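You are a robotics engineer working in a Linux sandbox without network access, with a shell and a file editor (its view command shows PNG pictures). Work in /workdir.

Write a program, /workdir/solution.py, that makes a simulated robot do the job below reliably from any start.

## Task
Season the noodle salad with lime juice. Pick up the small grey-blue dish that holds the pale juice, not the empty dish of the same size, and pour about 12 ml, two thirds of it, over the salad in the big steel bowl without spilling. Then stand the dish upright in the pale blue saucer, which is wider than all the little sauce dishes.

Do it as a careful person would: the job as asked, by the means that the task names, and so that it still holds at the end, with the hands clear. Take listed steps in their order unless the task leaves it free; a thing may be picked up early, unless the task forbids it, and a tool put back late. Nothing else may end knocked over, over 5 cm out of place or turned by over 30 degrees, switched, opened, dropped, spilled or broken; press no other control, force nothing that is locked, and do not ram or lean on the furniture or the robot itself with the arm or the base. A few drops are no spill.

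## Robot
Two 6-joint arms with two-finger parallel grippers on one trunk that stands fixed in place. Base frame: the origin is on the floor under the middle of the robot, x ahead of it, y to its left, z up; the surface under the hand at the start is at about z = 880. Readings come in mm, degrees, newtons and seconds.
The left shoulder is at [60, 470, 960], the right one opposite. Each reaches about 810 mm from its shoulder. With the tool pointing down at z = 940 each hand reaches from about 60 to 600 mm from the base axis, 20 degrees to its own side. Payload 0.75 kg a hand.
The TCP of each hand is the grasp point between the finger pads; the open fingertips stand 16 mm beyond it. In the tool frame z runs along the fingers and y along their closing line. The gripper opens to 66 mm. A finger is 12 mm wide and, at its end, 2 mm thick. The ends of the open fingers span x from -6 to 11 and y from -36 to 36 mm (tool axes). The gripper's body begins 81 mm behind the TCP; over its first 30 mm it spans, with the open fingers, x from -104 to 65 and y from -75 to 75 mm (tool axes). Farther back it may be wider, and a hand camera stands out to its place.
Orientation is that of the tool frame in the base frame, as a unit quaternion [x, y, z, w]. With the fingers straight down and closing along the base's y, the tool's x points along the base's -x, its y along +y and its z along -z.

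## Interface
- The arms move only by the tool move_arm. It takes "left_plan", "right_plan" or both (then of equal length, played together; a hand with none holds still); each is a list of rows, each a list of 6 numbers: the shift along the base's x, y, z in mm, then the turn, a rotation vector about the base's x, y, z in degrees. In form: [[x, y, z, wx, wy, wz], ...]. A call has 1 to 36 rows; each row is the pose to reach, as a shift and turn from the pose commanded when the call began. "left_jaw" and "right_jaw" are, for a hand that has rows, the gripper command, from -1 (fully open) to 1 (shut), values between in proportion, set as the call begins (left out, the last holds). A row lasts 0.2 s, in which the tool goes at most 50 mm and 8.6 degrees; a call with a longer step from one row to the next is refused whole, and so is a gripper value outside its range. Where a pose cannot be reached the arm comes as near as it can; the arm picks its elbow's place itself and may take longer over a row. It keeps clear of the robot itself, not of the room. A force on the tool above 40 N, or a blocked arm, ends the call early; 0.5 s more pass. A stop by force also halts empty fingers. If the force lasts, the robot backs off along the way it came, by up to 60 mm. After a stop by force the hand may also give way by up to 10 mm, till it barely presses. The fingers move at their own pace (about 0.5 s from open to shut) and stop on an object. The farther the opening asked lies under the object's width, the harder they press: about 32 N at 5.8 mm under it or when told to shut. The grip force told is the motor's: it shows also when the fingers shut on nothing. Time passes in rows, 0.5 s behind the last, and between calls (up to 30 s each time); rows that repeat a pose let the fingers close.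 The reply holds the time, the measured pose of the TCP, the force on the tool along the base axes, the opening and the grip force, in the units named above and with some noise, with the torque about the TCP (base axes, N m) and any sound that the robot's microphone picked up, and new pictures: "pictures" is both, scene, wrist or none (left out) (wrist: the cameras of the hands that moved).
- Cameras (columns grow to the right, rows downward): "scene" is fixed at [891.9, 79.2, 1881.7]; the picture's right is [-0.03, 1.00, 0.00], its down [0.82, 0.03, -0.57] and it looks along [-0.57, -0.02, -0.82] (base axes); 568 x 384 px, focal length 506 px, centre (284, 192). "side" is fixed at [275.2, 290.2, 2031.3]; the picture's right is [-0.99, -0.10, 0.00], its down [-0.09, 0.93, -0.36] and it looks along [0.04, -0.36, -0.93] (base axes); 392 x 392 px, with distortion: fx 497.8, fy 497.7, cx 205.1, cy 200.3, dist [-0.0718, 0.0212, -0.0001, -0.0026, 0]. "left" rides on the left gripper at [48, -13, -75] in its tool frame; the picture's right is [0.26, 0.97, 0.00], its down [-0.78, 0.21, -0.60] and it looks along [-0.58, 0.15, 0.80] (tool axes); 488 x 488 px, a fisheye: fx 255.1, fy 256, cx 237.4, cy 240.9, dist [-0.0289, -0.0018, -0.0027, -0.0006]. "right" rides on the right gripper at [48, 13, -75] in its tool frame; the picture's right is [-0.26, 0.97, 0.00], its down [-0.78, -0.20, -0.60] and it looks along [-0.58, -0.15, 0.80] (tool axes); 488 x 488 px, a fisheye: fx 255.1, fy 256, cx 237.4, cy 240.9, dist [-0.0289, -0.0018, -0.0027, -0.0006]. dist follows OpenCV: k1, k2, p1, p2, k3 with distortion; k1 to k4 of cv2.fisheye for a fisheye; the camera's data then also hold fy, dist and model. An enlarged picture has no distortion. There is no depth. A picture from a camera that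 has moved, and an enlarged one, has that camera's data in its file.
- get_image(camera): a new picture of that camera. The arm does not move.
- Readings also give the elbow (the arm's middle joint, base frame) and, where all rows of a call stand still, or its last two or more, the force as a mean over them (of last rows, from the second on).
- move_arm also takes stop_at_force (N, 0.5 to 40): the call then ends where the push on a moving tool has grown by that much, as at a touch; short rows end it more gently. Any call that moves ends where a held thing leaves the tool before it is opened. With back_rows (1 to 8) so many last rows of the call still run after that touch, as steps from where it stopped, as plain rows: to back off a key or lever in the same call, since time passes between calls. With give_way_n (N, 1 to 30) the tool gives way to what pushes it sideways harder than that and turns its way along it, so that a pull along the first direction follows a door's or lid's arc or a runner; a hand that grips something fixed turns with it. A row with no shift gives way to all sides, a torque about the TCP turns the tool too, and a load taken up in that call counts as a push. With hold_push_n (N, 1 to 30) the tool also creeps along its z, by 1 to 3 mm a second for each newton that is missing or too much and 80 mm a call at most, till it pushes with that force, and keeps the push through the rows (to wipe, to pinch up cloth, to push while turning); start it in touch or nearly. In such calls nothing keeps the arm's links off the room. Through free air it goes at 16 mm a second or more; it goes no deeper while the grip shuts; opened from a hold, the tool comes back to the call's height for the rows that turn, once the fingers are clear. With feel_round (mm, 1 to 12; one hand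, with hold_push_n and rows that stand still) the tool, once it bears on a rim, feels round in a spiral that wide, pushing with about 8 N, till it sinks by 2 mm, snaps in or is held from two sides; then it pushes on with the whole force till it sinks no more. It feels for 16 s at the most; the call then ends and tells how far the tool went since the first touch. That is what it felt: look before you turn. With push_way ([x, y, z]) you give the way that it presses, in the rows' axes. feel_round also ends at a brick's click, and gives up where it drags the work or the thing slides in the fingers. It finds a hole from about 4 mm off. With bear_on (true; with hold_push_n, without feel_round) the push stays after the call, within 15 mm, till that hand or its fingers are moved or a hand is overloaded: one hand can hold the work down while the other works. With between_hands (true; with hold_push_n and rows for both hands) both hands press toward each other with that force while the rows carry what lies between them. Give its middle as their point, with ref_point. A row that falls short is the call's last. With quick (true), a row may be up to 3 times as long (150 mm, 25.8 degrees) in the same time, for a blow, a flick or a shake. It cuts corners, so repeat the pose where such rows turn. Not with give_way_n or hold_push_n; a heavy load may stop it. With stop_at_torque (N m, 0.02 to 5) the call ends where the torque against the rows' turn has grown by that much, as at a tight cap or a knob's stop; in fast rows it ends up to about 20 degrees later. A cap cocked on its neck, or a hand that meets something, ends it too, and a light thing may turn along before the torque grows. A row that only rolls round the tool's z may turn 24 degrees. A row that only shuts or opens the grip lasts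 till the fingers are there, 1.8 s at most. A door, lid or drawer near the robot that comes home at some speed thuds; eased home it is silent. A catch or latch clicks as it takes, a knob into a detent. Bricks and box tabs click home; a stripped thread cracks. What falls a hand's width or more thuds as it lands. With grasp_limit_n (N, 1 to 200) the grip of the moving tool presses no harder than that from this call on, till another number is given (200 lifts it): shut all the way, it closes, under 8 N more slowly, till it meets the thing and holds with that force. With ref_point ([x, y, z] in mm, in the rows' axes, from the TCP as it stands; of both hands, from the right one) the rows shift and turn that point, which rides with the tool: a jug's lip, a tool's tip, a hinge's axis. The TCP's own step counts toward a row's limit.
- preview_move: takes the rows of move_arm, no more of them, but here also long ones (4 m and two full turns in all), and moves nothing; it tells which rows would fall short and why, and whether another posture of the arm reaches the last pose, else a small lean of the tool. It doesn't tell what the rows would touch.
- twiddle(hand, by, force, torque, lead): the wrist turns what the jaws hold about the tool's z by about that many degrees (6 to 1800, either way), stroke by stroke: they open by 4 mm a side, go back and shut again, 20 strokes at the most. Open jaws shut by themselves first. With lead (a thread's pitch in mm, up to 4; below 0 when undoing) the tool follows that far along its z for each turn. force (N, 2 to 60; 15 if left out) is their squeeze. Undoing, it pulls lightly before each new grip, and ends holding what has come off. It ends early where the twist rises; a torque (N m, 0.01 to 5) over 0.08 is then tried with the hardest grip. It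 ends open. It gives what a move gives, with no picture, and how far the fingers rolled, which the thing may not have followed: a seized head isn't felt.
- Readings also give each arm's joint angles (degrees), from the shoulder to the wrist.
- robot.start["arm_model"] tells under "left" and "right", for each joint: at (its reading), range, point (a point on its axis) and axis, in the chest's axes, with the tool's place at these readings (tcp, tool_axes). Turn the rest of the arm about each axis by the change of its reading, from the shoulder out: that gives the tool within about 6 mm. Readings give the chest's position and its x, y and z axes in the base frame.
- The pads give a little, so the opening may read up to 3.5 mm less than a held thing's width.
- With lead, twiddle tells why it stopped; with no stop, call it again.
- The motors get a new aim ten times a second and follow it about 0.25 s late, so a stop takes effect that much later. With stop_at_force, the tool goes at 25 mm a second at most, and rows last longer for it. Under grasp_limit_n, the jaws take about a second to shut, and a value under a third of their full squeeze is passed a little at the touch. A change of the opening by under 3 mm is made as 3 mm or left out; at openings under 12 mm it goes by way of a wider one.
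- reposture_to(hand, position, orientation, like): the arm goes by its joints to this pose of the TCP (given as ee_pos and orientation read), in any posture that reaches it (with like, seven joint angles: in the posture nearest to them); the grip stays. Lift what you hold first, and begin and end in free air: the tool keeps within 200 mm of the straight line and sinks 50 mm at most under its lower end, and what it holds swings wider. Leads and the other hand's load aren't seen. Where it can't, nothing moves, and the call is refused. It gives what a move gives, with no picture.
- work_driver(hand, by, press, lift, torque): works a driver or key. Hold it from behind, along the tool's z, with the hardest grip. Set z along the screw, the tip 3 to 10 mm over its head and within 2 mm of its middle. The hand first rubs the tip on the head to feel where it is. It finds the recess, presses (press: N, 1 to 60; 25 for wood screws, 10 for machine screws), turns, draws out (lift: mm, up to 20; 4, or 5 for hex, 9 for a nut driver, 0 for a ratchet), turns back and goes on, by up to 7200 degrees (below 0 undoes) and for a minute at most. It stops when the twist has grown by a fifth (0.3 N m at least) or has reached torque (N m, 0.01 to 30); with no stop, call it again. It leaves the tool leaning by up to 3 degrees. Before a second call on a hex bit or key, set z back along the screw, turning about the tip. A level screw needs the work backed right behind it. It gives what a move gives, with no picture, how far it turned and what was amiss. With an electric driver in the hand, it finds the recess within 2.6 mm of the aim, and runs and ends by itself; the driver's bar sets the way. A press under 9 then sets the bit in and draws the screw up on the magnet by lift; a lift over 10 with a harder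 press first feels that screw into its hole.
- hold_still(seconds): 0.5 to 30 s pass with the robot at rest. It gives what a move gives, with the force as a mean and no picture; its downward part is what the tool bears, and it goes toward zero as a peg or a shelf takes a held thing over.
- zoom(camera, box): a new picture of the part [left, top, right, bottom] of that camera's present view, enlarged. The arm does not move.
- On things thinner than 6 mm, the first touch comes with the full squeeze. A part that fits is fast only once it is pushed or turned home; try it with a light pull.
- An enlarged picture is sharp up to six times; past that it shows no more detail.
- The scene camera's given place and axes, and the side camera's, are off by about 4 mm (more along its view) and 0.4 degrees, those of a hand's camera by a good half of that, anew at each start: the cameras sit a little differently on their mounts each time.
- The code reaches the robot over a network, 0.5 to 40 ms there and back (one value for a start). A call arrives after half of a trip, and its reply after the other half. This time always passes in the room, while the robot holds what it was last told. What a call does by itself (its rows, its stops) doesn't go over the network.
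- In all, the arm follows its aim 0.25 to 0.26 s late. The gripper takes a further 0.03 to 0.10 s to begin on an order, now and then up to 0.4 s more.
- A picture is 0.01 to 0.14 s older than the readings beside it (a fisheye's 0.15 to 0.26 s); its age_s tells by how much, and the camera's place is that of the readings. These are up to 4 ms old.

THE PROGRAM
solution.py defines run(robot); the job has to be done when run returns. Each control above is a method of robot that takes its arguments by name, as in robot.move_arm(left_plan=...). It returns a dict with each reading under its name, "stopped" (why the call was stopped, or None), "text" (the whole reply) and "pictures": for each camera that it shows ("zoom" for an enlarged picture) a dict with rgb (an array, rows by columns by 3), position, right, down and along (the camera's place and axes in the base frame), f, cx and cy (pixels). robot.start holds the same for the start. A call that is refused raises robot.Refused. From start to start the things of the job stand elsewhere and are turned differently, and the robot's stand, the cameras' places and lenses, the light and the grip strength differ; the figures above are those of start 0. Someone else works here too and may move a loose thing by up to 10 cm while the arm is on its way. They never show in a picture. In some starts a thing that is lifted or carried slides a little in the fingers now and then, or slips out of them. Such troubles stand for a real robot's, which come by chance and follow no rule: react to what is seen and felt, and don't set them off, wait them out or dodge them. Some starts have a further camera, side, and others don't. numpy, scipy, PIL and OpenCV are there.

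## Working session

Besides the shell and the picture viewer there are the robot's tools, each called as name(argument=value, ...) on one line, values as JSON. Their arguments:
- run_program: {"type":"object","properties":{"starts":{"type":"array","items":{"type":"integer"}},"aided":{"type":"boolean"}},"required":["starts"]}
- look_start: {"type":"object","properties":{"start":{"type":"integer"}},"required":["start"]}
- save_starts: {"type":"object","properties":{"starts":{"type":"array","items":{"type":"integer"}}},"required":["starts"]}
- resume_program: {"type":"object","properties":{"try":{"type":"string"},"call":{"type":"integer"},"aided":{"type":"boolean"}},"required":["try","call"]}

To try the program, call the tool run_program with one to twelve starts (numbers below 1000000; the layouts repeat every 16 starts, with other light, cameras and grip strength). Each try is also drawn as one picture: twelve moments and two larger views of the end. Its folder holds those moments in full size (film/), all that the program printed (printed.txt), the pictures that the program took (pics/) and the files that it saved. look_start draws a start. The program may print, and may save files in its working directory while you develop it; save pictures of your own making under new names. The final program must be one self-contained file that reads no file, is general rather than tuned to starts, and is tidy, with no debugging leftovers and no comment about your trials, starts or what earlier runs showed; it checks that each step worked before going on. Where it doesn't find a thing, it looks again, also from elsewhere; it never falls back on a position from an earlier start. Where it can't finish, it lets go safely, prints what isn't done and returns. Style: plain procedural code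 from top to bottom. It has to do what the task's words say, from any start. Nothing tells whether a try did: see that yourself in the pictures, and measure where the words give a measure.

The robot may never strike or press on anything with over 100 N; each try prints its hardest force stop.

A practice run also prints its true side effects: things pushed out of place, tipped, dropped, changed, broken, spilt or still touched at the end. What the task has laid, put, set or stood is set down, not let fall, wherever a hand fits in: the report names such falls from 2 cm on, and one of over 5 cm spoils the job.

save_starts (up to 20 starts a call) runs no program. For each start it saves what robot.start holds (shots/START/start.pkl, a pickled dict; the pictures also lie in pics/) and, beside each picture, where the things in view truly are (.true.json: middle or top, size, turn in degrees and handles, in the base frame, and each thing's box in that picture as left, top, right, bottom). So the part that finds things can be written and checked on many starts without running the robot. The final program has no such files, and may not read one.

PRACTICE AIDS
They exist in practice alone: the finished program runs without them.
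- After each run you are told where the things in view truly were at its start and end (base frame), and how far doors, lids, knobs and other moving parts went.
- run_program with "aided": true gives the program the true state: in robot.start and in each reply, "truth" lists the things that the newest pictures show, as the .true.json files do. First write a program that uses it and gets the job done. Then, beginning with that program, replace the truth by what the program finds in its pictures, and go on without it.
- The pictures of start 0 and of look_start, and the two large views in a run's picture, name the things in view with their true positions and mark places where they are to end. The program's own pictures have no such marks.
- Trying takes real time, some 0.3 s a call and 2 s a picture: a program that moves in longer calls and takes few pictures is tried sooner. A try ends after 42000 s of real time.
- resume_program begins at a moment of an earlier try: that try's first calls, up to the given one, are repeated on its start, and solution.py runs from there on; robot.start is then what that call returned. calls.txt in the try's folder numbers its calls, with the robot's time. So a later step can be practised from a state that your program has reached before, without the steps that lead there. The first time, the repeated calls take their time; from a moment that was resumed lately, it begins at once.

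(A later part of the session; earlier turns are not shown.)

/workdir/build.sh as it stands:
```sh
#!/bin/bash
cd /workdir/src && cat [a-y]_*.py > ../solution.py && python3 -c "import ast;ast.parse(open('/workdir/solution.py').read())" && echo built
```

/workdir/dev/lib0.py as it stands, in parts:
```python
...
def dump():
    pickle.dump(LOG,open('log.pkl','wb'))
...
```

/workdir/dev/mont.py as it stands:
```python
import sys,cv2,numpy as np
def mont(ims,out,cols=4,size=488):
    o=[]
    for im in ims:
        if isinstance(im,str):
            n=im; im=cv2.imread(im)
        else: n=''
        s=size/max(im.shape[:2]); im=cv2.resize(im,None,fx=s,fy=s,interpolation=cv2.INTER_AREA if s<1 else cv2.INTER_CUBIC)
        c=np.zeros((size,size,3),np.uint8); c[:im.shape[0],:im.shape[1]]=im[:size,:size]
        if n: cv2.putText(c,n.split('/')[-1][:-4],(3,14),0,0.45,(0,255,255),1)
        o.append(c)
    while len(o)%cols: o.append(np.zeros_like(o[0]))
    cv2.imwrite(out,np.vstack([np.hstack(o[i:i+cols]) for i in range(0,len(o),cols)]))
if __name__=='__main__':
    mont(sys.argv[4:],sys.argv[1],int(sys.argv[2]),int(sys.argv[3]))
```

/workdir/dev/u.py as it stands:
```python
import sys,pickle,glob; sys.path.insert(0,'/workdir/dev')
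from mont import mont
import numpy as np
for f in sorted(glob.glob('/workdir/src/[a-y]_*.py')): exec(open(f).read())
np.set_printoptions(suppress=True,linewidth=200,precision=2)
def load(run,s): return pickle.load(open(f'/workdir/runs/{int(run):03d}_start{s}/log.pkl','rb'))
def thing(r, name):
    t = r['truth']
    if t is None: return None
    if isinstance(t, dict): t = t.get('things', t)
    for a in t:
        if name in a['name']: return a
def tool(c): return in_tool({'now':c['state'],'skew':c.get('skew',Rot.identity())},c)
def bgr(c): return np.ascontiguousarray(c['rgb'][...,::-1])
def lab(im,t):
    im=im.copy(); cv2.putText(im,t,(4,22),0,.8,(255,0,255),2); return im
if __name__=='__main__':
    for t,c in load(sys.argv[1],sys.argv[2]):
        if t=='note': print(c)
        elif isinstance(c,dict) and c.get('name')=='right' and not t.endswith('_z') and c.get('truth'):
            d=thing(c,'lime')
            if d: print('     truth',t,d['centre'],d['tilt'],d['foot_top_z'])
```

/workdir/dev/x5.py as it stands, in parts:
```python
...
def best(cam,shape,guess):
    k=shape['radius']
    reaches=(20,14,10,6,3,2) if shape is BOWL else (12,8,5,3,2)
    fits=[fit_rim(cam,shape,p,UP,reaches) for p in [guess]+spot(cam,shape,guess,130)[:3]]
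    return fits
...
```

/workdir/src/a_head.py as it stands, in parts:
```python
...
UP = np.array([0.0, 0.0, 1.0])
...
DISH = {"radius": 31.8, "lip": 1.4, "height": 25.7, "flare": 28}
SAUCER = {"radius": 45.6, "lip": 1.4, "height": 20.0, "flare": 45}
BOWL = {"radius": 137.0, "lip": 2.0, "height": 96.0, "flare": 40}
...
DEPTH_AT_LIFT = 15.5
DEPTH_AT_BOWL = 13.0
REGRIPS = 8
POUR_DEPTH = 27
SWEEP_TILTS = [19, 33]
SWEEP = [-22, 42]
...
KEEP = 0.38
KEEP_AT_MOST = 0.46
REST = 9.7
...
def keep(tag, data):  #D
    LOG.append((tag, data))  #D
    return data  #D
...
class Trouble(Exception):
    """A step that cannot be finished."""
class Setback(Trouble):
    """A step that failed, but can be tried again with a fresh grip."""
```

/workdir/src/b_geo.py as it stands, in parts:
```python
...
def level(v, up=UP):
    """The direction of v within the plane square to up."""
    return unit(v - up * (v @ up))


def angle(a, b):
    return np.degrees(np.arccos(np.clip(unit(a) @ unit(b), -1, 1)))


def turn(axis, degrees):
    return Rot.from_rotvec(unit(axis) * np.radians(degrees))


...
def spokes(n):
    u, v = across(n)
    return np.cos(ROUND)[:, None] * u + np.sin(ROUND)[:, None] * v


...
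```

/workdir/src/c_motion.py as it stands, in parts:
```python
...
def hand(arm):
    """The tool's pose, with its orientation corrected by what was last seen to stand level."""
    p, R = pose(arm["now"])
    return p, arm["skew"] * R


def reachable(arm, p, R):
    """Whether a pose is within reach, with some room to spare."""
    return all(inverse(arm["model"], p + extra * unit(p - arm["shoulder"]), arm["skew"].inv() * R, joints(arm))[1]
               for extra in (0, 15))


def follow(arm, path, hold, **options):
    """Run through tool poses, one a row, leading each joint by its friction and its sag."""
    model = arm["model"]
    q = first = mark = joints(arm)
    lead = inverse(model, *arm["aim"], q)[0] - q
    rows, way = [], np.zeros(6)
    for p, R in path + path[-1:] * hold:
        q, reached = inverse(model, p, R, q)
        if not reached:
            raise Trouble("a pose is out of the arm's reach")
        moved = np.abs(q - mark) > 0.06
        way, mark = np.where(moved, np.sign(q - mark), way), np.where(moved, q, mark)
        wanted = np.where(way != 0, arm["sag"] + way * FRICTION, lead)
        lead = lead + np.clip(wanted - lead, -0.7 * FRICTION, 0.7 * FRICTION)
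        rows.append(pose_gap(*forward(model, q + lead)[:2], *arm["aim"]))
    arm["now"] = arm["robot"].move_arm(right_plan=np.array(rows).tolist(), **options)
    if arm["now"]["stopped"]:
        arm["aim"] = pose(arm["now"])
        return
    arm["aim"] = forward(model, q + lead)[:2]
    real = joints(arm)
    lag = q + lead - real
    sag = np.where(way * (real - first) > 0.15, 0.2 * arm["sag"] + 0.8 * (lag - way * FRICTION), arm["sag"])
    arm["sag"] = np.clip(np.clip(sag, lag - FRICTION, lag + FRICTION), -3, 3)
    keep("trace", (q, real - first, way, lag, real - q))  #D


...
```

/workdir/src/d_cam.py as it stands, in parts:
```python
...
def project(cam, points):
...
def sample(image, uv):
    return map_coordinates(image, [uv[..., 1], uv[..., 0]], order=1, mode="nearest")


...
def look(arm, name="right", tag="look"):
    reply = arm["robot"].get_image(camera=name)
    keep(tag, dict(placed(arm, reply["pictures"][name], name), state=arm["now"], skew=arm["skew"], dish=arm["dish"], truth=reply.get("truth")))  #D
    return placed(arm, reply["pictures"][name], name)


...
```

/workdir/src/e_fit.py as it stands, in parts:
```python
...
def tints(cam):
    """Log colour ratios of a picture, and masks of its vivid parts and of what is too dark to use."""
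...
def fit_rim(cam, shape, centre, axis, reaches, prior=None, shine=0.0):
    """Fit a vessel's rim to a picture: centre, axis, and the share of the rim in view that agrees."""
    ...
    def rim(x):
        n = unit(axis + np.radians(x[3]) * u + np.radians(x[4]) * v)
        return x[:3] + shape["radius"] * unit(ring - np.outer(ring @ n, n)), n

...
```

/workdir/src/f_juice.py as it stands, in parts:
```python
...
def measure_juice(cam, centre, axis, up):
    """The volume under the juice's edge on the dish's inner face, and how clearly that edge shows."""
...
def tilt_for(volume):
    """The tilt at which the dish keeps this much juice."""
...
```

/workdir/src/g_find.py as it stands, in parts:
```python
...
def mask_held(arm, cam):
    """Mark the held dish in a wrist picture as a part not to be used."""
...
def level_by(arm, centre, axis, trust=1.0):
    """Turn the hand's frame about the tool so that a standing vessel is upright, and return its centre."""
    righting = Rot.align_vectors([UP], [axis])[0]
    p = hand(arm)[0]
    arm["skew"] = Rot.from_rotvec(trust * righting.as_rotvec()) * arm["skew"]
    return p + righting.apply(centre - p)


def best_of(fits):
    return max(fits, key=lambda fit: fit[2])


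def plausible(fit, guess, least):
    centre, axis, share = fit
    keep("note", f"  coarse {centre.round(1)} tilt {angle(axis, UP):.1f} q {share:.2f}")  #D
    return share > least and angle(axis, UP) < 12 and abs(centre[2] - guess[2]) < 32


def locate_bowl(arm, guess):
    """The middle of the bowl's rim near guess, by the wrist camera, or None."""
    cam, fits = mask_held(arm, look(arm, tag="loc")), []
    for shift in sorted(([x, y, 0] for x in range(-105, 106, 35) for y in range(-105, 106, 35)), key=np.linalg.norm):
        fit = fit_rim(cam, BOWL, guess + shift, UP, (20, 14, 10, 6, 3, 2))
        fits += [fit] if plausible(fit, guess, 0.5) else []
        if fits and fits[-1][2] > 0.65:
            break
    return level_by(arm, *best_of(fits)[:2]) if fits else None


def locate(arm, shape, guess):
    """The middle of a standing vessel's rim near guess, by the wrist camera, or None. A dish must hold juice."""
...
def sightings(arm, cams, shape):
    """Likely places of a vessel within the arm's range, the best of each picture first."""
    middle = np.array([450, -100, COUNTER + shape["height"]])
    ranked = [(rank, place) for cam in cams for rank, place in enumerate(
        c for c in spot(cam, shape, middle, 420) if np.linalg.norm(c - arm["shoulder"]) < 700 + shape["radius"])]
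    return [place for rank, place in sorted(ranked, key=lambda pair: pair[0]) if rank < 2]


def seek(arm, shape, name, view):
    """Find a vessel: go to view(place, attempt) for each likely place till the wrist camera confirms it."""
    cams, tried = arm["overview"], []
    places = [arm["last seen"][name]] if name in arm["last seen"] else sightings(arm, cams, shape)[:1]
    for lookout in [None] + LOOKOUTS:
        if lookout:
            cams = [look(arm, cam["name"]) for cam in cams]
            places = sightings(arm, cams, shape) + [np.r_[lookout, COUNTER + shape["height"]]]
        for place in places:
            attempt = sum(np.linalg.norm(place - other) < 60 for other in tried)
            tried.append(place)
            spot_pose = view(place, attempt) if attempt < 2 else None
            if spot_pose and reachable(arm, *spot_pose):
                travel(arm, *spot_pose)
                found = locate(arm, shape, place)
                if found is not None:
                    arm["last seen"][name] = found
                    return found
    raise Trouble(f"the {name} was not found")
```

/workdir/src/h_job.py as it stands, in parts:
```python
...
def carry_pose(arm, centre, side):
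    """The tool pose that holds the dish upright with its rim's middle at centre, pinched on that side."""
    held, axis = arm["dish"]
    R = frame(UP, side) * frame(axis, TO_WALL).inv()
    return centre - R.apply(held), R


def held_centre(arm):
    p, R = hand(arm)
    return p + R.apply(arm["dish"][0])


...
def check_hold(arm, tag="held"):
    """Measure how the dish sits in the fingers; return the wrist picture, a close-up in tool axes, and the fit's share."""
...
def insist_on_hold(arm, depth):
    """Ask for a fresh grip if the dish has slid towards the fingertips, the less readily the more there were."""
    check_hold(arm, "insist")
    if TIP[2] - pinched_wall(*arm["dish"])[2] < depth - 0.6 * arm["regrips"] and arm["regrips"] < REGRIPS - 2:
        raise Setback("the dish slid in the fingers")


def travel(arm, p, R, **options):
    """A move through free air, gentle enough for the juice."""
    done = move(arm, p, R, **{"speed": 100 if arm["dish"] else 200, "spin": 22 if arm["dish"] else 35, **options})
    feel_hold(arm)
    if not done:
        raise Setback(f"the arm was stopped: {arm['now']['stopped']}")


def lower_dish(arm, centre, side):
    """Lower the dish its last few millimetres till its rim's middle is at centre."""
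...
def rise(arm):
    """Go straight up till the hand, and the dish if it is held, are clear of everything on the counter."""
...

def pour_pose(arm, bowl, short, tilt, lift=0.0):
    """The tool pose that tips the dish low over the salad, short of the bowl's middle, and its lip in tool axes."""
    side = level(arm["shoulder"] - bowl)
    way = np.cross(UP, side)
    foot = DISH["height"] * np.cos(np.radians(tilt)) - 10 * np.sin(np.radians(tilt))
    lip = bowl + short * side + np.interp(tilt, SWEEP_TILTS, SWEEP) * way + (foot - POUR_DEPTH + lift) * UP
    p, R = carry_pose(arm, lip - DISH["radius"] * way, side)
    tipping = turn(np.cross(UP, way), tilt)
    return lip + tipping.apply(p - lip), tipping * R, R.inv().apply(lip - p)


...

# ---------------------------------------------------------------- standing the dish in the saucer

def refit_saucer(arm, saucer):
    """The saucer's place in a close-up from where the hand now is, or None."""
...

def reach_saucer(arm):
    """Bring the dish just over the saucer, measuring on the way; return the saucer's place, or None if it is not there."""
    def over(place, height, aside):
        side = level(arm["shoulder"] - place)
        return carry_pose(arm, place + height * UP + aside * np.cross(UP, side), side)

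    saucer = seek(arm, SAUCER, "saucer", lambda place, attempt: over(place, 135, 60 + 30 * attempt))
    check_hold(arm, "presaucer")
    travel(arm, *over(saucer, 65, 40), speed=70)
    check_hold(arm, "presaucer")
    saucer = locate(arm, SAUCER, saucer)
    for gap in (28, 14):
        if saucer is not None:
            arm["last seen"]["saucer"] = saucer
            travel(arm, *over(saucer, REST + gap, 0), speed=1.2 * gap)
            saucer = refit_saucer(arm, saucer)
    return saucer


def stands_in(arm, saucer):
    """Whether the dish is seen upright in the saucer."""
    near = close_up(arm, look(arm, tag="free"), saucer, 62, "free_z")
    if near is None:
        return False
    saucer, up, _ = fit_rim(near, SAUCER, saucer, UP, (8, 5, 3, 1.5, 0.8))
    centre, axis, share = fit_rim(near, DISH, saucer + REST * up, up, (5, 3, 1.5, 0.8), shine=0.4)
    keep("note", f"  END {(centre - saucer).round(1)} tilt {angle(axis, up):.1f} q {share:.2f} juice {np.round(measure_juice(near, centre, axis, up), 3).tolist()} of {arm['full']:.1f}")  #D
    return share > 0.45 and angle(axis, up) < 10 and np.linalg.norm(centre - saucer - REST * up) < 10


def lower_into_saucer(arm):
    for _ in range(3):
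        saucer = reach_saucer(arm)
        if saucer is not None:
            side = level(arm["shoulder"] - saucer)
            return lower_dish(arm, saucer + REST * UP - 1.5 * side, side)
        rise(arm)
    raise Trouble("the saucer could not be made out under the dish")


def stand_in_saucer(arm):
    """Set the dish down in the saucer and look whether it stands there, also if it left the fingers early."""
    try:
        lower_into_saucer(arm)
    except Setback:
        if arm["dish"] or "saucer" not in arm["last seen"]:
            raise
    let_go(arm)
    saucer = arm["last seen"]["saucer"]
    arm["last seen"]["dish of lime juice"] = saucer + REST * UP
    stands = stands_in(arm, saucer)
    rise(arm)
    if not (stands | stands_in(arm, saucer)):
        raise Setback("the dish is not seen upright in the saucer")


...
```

```bash
cd /workdir && python3 - <<'EOF'
def sub(f,a,b):
    s=open(f).read(); assert s.count(a)==1,(f,a,s.count(a)); open(f,'w').write(s.replace(a,b))
A='src/a_head.py';G='src/g_find.py';H='src/h_job.py';C='src/c_motion.py'
sub(A,'DEPTH_AT_BOWL = 13.0','DEPTH_AT_BOWL = 11.5')
sub(C,'for extra in (0, 15))','for extra in (0, 25))')
sub(C,'raise Trouble("a pose is out','raise Setback("a pose is out')
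sub(G,'''def locate_bowl(arm, guess):''','''def shows_salad(cam, rim):
    """Whether both tomato and leaves are seen on the floor of a bowl with its rim there."""
    floor = project(cam, rim - 60 * UP + np.vstack([radius * spokes(UP) for radius in (30, 50, 70, 90)]))
    return min(sample(tints(cam)[name], floor).mean() for name in ("tomato", "leaf")) > 0.02


def locate_bowl(arm, guess):''')
sub(G,'''fits += [fit] if plausible(fit, guess, 0.5) else []''','''fits += [fit] if plausible(fit, guess, 0.42) and shows_salad(cam, fit[0]) else []''')
s=open(H).read()
a=s.index('def pour_pose('); b=s.index('# ---------------------------------------------------------------- standing')
s=s[:a]+'''def pour_pose(arm, bowl, short, ahead, tilt, lift):
    """The tool pose that tips the dish low over the salad, and its lip in tool axes.

    The lip stands short of the bowl's middle towards the shoulder, and ahead of it the way it pours.
    """
    side = level(arm["shoulder"] - bowl)
    way = np.cross(UP, side)
    foot = DISH["height"] * np.cos(np.radians(tilt)) - 10 * np.sin(np.radians(tilt))
    lip = bowl + short * side + ahead * way + (foot - POUR_DEPTH + lift) * UP
    p, R = carry_pose(arm, lip - DISH["radius"] * way, side)
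    tipping = turn(np.cross(UP, way), tilt)
    return lip + tipping.apply(p - lip), tipping * R, R.inv().apply(lip - p)


def shortfall(arm, bowl, stages):
    """How far short of the bowl's middle the dish must stay for the arm to reach all these stages."""
    return next((short for short in range(30, 200, 10)
                 if all(reachable(arm, *pour_pose(arm, bowl, short, *stage)[:2]) for stage in stages)), 200)


def over_bowl(arm, bowl, ahead, back=0):
    """The tool pose that holds the dish upright above the bowl's rim."""
    return pour_pose(arm, bowl, max(shortfall(arm, bowl, [(ahead, 0, 70)]), 60) + back, ahead, 0, 70)[:2]


def tip_dish(arm, bowl, short, tilt, lift, spin, hold):
    """Tip the dish about its lip; return the bowl's new place, or None if it is not made out, and the dish's tilt."""
    p, R, lip = pour_pose(arm, bowl, short, np.interp(tilt, SWEEP_TILTS, SWEEP), tilt, lift)
    travel(arm, p, R, speed=40, spin=spin, point=lip, hold=hold)
    cam = mask_held(arm, check_hold(arm, "tip")[0])
    centre, axis, share = fit_rim(cam, BOWL, bowl, UP, (10, 6, 3, 2, 1.2) if lift else (6, 3, 2, 1.2))
    keep("note", f"  bowl {centre.round(1)} tilt {angle(axis, UP):.1f} q {share:.2f}")  #D
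    seen, trust = None, 0.5 if tilt else 1.0
    if share > 0.3 and angle(axis, UP) < 5.5 and np.linalg.norm(centre - bowl) < 18:
        seen = bowl + trust * (level_by(arm, centre, axis, trust) - bowl)
    keep("note", f"  POUR asked {tilt:.1f} tilt {angle(hand(arm)[1].apply(arm['dish'][1]), UP):.1f}")  #D
    return seen, angle(hand(arm)[1].apply(arm["dish"][1]), UP)


def enter_bowl(arm):
    """Bring the upright dish down into the bowl; return the bowl's place and how far short of its middle the dish is."""
    for _ in range(3):
        bowl = seek(arm, BOWL, "salad bowl", lambda place, attempt: over_bowl(arm, place, -10, 10 + 35 * attempt))
        insist_on_hold(arm, DEPTH_AT_BOWL)
        short = shortfall(arm, bowl, [(SWEEP[0], 0, 25), (SWEEP[0], 13, 0), (SWEEP[1], 38, 0), (SWEEP[1], 0, 20)])
        if short > 75:
            raise Trouble("the salad is out of the arm's reach")
        bowl = tip_dish(arm, bowl, short, 0, 25, 6, 3)[0]
        if bowl is not None:
            return bowl, short
        rise(arm)
    raise Trouble("the bowl's rim could not be made out for the pour")


def tip_up_to(arm, bowl, short, top):
    """Tip the dish to an angle step by step, leading the stream across the salad, then right it and lift it out."""
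    asked = 12
    for _ in range(10):
        seen, tilt = tip_dish(arm, bowl, short, asked, 5 * (asked < 15), 6 if asked < 15 else 3, 3 if asked < 20 else 8)
        bowl = bowl if seen is None else seen
        if tilt > top - 1.2:
            break
        asked = min(max(tilt + 3.8, SWEEP_TILTS[0]), top)
    p, R, lip = pour_pose(arm, bowl, short, SWEEP[1], 0, 20)
    travel(arm, p, R, spin=12, point=lip)
    travel(arm, *over_bowl(arm, bowl, SWEEP[1]), speed=60)


def juice_left(arm):
    """The juice in the upright dish, as the median of three looks."""
    volumes = []
    for _ in range(3):
        arm["now"] = arm["robot"].hold_still(seconds=1.0)
        volumes.append(measure_juice(check_hold(arm, "left")[1], *arm["dish"], hand(arm)[1].inv().apply(UP))[0])
    keep("note", f"  LEFT {np.round(volumes, 1)} of {arm['full']:.1f} at {angle(hand(arm)[1].apply(arm['dish'][1]), UP):.1f}")  #D
    return np.median(volumes)


def pour(arm):
    """Tip the dish to where it keeps a good third, measure what is left, and pour on if that is too much."""
    top = tilt_for(KEEP * arm["full"])
    for more in (0, 1.5, 3):
        tip_up_to(arm, *enter_bowl(arm), top + more)
        if juice_left(arm) < KEEP_AT_MOST * arm["full"]:
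            break
    else:
        print("Not done: less than two thirds of the juice seem to be poured.")
    arm["poured"] = True


'''+s[b:]
a=s.index('def reach_saucer('); b=s.index('def stands_in(')
s=s[:a]+'''def over_saucer(arm, saucer, height, aside):
    """The tool pose that holds the dish above the saucer's rim, and aside so that the camera sees past it."""
    side = level(arm["shoulder"] - saucer)
    return carry_pose(arm, saucer + height * UP + aside * np.cross(UP, side), side)


def glide_to(arm, saucer):
    """Carry the dish level till it is past the bowl, then down beside the saucer; return the saucer's place, or None."""
    here = held_centre(arm)
    line = np.linspace(here, np.r_[saucer[:2], here[2]], 30)
    near_bowl = np.linalg.norm((line - arm["last seen"]["salad bowl"])[:, :2], axis=1) < BOWL["radius"] + 75
    if near_bowl.any():
        travel(arm, *over_saucer(arm, line[near_bowl][-1], 0, 0))
        check_hold(arm, "way")
    travel(arm, *over_saucer(arm, saucer, 68, 40))
    check_hold(arm, "presaucer")
    return locate(arm, SAUCER, saucer)


def reach_saucer(arm, place):
    """Bring the dish just over the saucer, measuring on the way; return the saucer's place, or None if it is not there."""
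    saucer = glide_to(arm, place)
    for gap in (28, 14):
        if saucer is not None:
            arm["last seen"]["saucer"] = saucer
            travel(arm, *over_saucer(arm, saucer, REST + gap, 0), speed=1.2 * gap)
            saucer = refit_saucer(arm, saucer)
    return saucer


'''+s[b:]
a=s.index('def lower_into_saucer('); b=s.index('def stand_in_saucer(')
s=s[:a]+'''def lower_into_saucer(arm):
    """Go straight to where the fixed cameras show the saucer; if it is not there, seek it from higher up."""
    places = [] if "saucer" in arm["last seen"] else sightings(arm, look_round(arm), SAUCER)[:1]
    for _ in range(4):
        place = places.pop() if places else seek(arm, SAUCER, "saucer", lambda place, attempt: over_saucer(arm, place, 135, 60 + 30 * attempt))
        saucer = reach_saucer(arm, place)
        if saucer is not None:
            side = level(arm["shoulder"] - saucer)
            return lower_dish(arm, saucer + REST * UP - 1.5 * side, side)
        rise(arm)
    raise Trouble("the saucer could not be made out under the dish")


'''+s[b:]
open(H,'w').write(s)
sub(G,'''            cams = [look(arm, cam["name"]) for cam in cams]
            places = sightings(arm, cams, shape) + [np.r_''','''            places = sightings(arm, look_round(arm), shape) + [np.r_''')
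sub(G,'''    cams, tried = arm["overview"], []
    places = [arm["last seen"][name]] if name in arm["last seen"] else sightings(arm, cams, shape)[:1]
''','''    tried = []
    places = [arm["last seen"][name]] if name in arm["last seen"] else sightings(arm, arm["overview"], shape)[:1]
''')
sub(G,'''def seek(''','''def look_round(arm):
    return [look(arm, cam["name"]) for cam in arm["overview"]]


def seek(''')
EOF
./build.sh; cd dev; cat > t10.py <<'EOF'
from u import *
# salad check on all logged bowl views; saucer sightings in start pictures
lo=[]
for run in ('015','016','017','018'):
  for d in sorted(glob.glob(f'/workdir/runs/{run}_start*')):
    s=int(d.split('start')[1]); L=load(run,s); B=np.array(thing(L[0][1],'steel')['centre'],float); B[2]=976
    C=[c for t,c in L if t=='loc' and c['dish']][:1]
    for c in C:
        floor = project(c, B - 60 * UP + np.vstack([radius * spokes(UP) for radius in (30, 50, 70, 90)]))
        lo.append([round(float(sample(tints(c)[name], floor).mean()),3) for name in ("tomato", "leaf")])
        if s==65: print(shows_salad(c,np.array([476,319,990.])),shows_salad(c,np.array([440.8,291.2,996.9])))
print(np.min(lo,0),np.median(lo,0))
EOF
python3 t10.py
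```

```text
built
False False
[0.01 0.02] [0.08 0.06]
```

```bash
cd /workdir && python3 - <<'EOF'
s=open('src/g_find.py').read()
s=s.replace("rim - 60 * UP + np.vstack([radius * spokes(UP) for radius in (30, 50, 70, 90)])","rim - 55 * UP + np.vstack([radius * spokes(UP) for radius in range(40, 110, 10)])").replace('("tomato", "leaf")) > 0.02','("tomato", "leaf")) > 0.004')
open('src/g_find.py','w').write(s)
EOF
./build.sh; cd dev; cat > t10.py <<'EOF'
from u import *
from multiprocessing import Pool
def work(a):
    run,s=a; L=load(run,s); B=np.array(thing(L[0][1],'steel')['centre'],float); B[2]=976
    C=[c for t,c in L if t=='loc' and c['dish']][:1]
    if not C: return
    c=C[0]; cam=mask_held({'dish':c['dish'],'now':c['state'],'skew':c['skew']},c)
    fits=[fit_rim(cam,BOWL,B+[x,y,0],UP,(20,14,10,6,3,2)) for x in range(-105,106,35) for y in range(-105,106,35)]
    ok=[f for f in fits if angle(f[1],UP)<12 and abs(f[0][2]-976)<32]
    good=[f for f in ok if np.linalg.norm(f[0]-B)<25]; best=best_of(good)
    bad=[f for f in ok if np.linalg.norm(f[0]-best[0])>12]
    floor = project(c, best[0] - 55 * UP + np.vstack([radius * spokes(UP) for radius in range(40,110,10)]))
    return s,round(best[2],2),round(max([f[2] for f in bad]),2),round(max([0]+[f[2] for f in bad if shows_salad(cam,f[0])]),2),round(min(float(sample(tints(c)[name], floor).mean()) for name in ("tomato", "leaf")),3)
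if __name__=='__main__':
    A=[(run,int(d.split('start')[1])) for run in ('015','016','017','018') for d in sorted(glob.glob(f'/workdir/runs/{run}_start*'))]
    with Pool(2) as p: R=np.array([r for r in p.map(work,A) if r])
    print('true q',np.sort(R[:,1])[:8],'false',np.sort(R[:,2])[-6:],'false w salad',np.sort(R[:,3])[-6:],'margin',np.sort(R[:,1]-R[:,3])[:5]); print((np.sort(R[:,4])*100)[:6])
EOF
time python3 t10.py
```

```text
built
true q [0.36 0.42 0.56 0.59 0.6  0.61 0.62 0.62] false [0.66 0.67 0.67 0.68 0.7  0.74] false w salad [0.61 0.66 0.67 0.67 0.68 0.74] margin [-0.12 -0.06  0.01  0.05  0.05]
[1.2 2.2 2.3 2.6 2.7 3.5]
real	1m2.172s
user	1m49.851s
sys	0m0.965s
```

```bash
cd /workdir/dev; cat > t11.py <<'EOF'
from u import *
from multiprocessing import Pool
def work(a):
    run,s=a; L=load(run,s); B=np.array(thing(L[0][1],'steel')['centre'],float); B[2]=976
    C=[c for t,c in L if t=='loc' and c['dish']][:1]
    if not C: return
    c=C[0]; cam=mask_held({'dish':c['dish'],'now':c['state'],'skew':c['skew']},c)
    fits=[fit_rim(cam,BOWL,B+[x,y,0],UP,(20,14,10,6,3,2)) for x in range(-105,106,35) for y in range(-105,106,35)]
    return run,s,B,fits
if __name__=='__main__':
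    A=[(run,int(d.split('start')[1])) for run in ('015','016','017','018') for d in sorted(glob.glob(f'/workdir/runs/{run}_start*'))]
    with Pool(2) as p: R=[r for r in p.map(work,A) if r]
    pickle.dump(R,open('bowlfits.pkl','wb'))
EOF
python3 t11.py; cat > t12.py <<'EOF'
from u import *
o=[]
for run,s,B,fits in pickle.load(open('bowlfits.pkl','rb')):
    ok=[f for f in fits if angle(f[1],UP)<12 and abs(f[0][2]-976)<32]
    c=[c for t,c in load(run,s) if t=='loc' and c['dish']][0]
    good=[f for f in ok if np.linalg.norm(f[0]-B)<25]; best=best_of(good)
    bad=[f for f in ok if np.linalg.norm(f[0]-best[0])>12 and shows_salad(c,f[0])]
    if bad and best_of(bad)[2]>best[2]-.12:
        w=best_of(bad); print(run,s,(best[0]-B).round(),round(angle(best[1],UP),1),round(best[2],2),'| false',(w[0]-B).round(),round(angle(w[1],UP),1),round(w[2],2))
        im=bgr(c).copy()
        for f,col in ((best,(0,255,0)),(w,(0,0,255))):
            for u_,v_ in project(c,f[0]+137*spokes(f[1])): cv2.circle(im,(int(u_),int(v_)),1,col,-1)
        o.append(lab(im,str(s)))
mont(o,'m.png',4,420)
EOF
python3 t12.py
```

```text
015 20 [ 1. -5. -6.] 1.6 0.75 | false [ 2. -9. 24.] 10.6 0.66
015 23 [ 0. -1. -1.] 0.3 0.71 | false [ 2. -3. 21.] 8.0 0.61
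015 25 [ 0. -8. -7.] 2.8 0.79 | false [  1. -13.  20.] 10.5 0.68
015 29 [ 3. -7. -5.] 1.2 0.77 | false [  3.  -3. -22.] 5.6 0.67
017 54 [ 16.  -8. -14.] 0.9 0.62 | false [ -1. -40.  31.] 10.3 0.74
017 58 [-4.  4. -3.] 2.1 0.36 | false [100. -81. -13.] 5.3 0.42
017 60 [  5. -13.  -6.] 0.4 0.42 | false [ 38.  -9. -10.] 9.0 0.33
017 62 [ 1.  4. -9.] 0.8 0.61 | false [-19. -31.  27.] 5.0 0.6
018 68 [ 0. -5. -5.] 3.3 0.59 | false [  2.  12. -11.] 6.4 0.54
018 70 [  7. -14.  -1.] 1.7 0.72 | false [  7. -16.  25.] 10.6 0.67
```

View /workdir/dev/m.png

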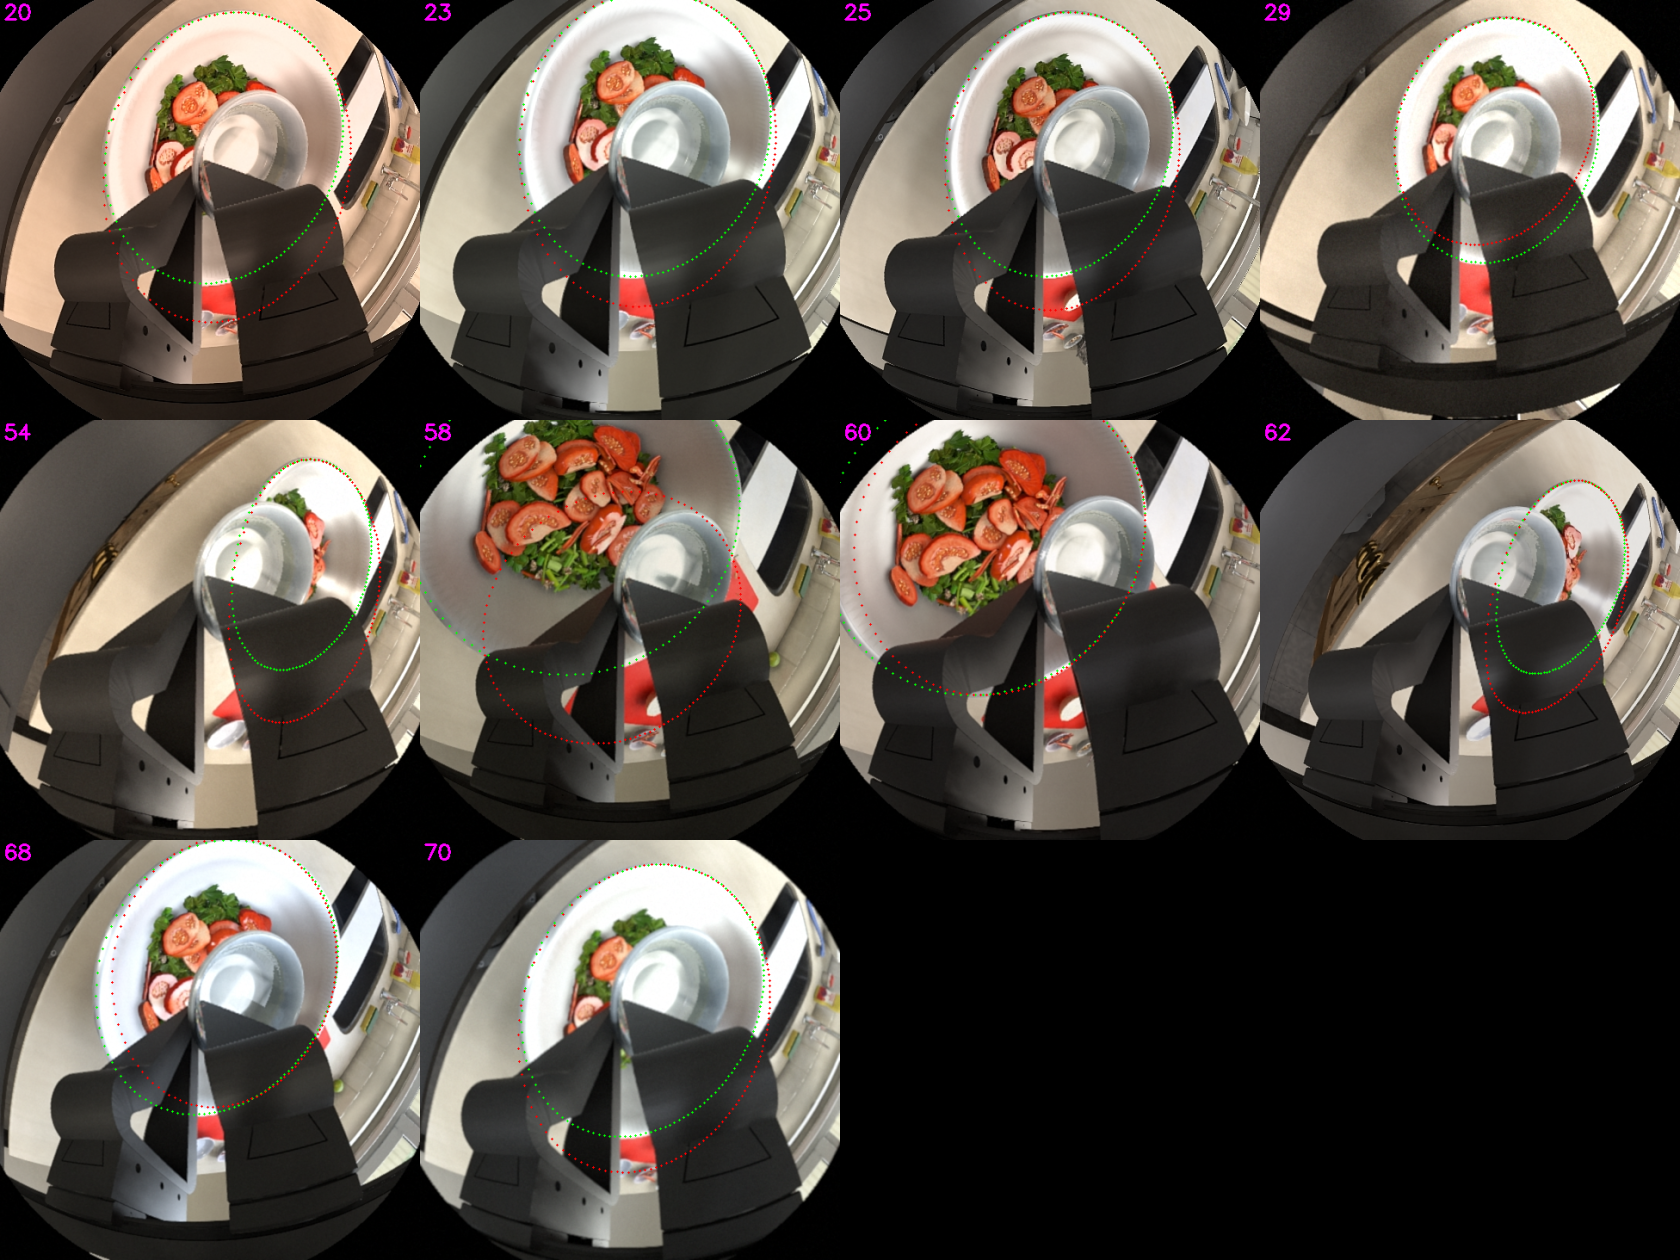

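```bash
cd /workdir; ls; ls src; cat build.sh; wc -l src/*.py solution.py
```

```text
build.sh
dev
pics
runs
shots
solution.py
src
src_old1
src_old2
src_old3
src_old4
start0
a_head.py
b_geo.py
c_motion.py
d_cam.py
e_fit.py
f_juice.py
g_find.py
h_job.py
z_x1.py
z_x2.py
z_x3.py
z_x4.py
z_x5.py
z_x6.py
z_x7.py
#!/bin/bash
cd /workdir/src && cat [a-y]_*.py > ../solution.py && python3 -c "import ast;ast.parse(open('/workdir/solution.py').read())" && echo built
    65 src/a_head.py
    44 src/b_geo.py
   125 src/c_motion.py
    88 src/d_cam.py
   100 src/e_fit.py
    44 src/f_juice.py
    99 src/g_find.py
   400 src/h_job.py
    95 src/z_x1.py
    16 src/z_x2.py
    31 src/z_x3.py
    37 src/z_x4.py
    51 src/z_x5.py
    25 src/z_x6.py
    13 src/z_x7.py
   965 solution.py
  2198 total
```

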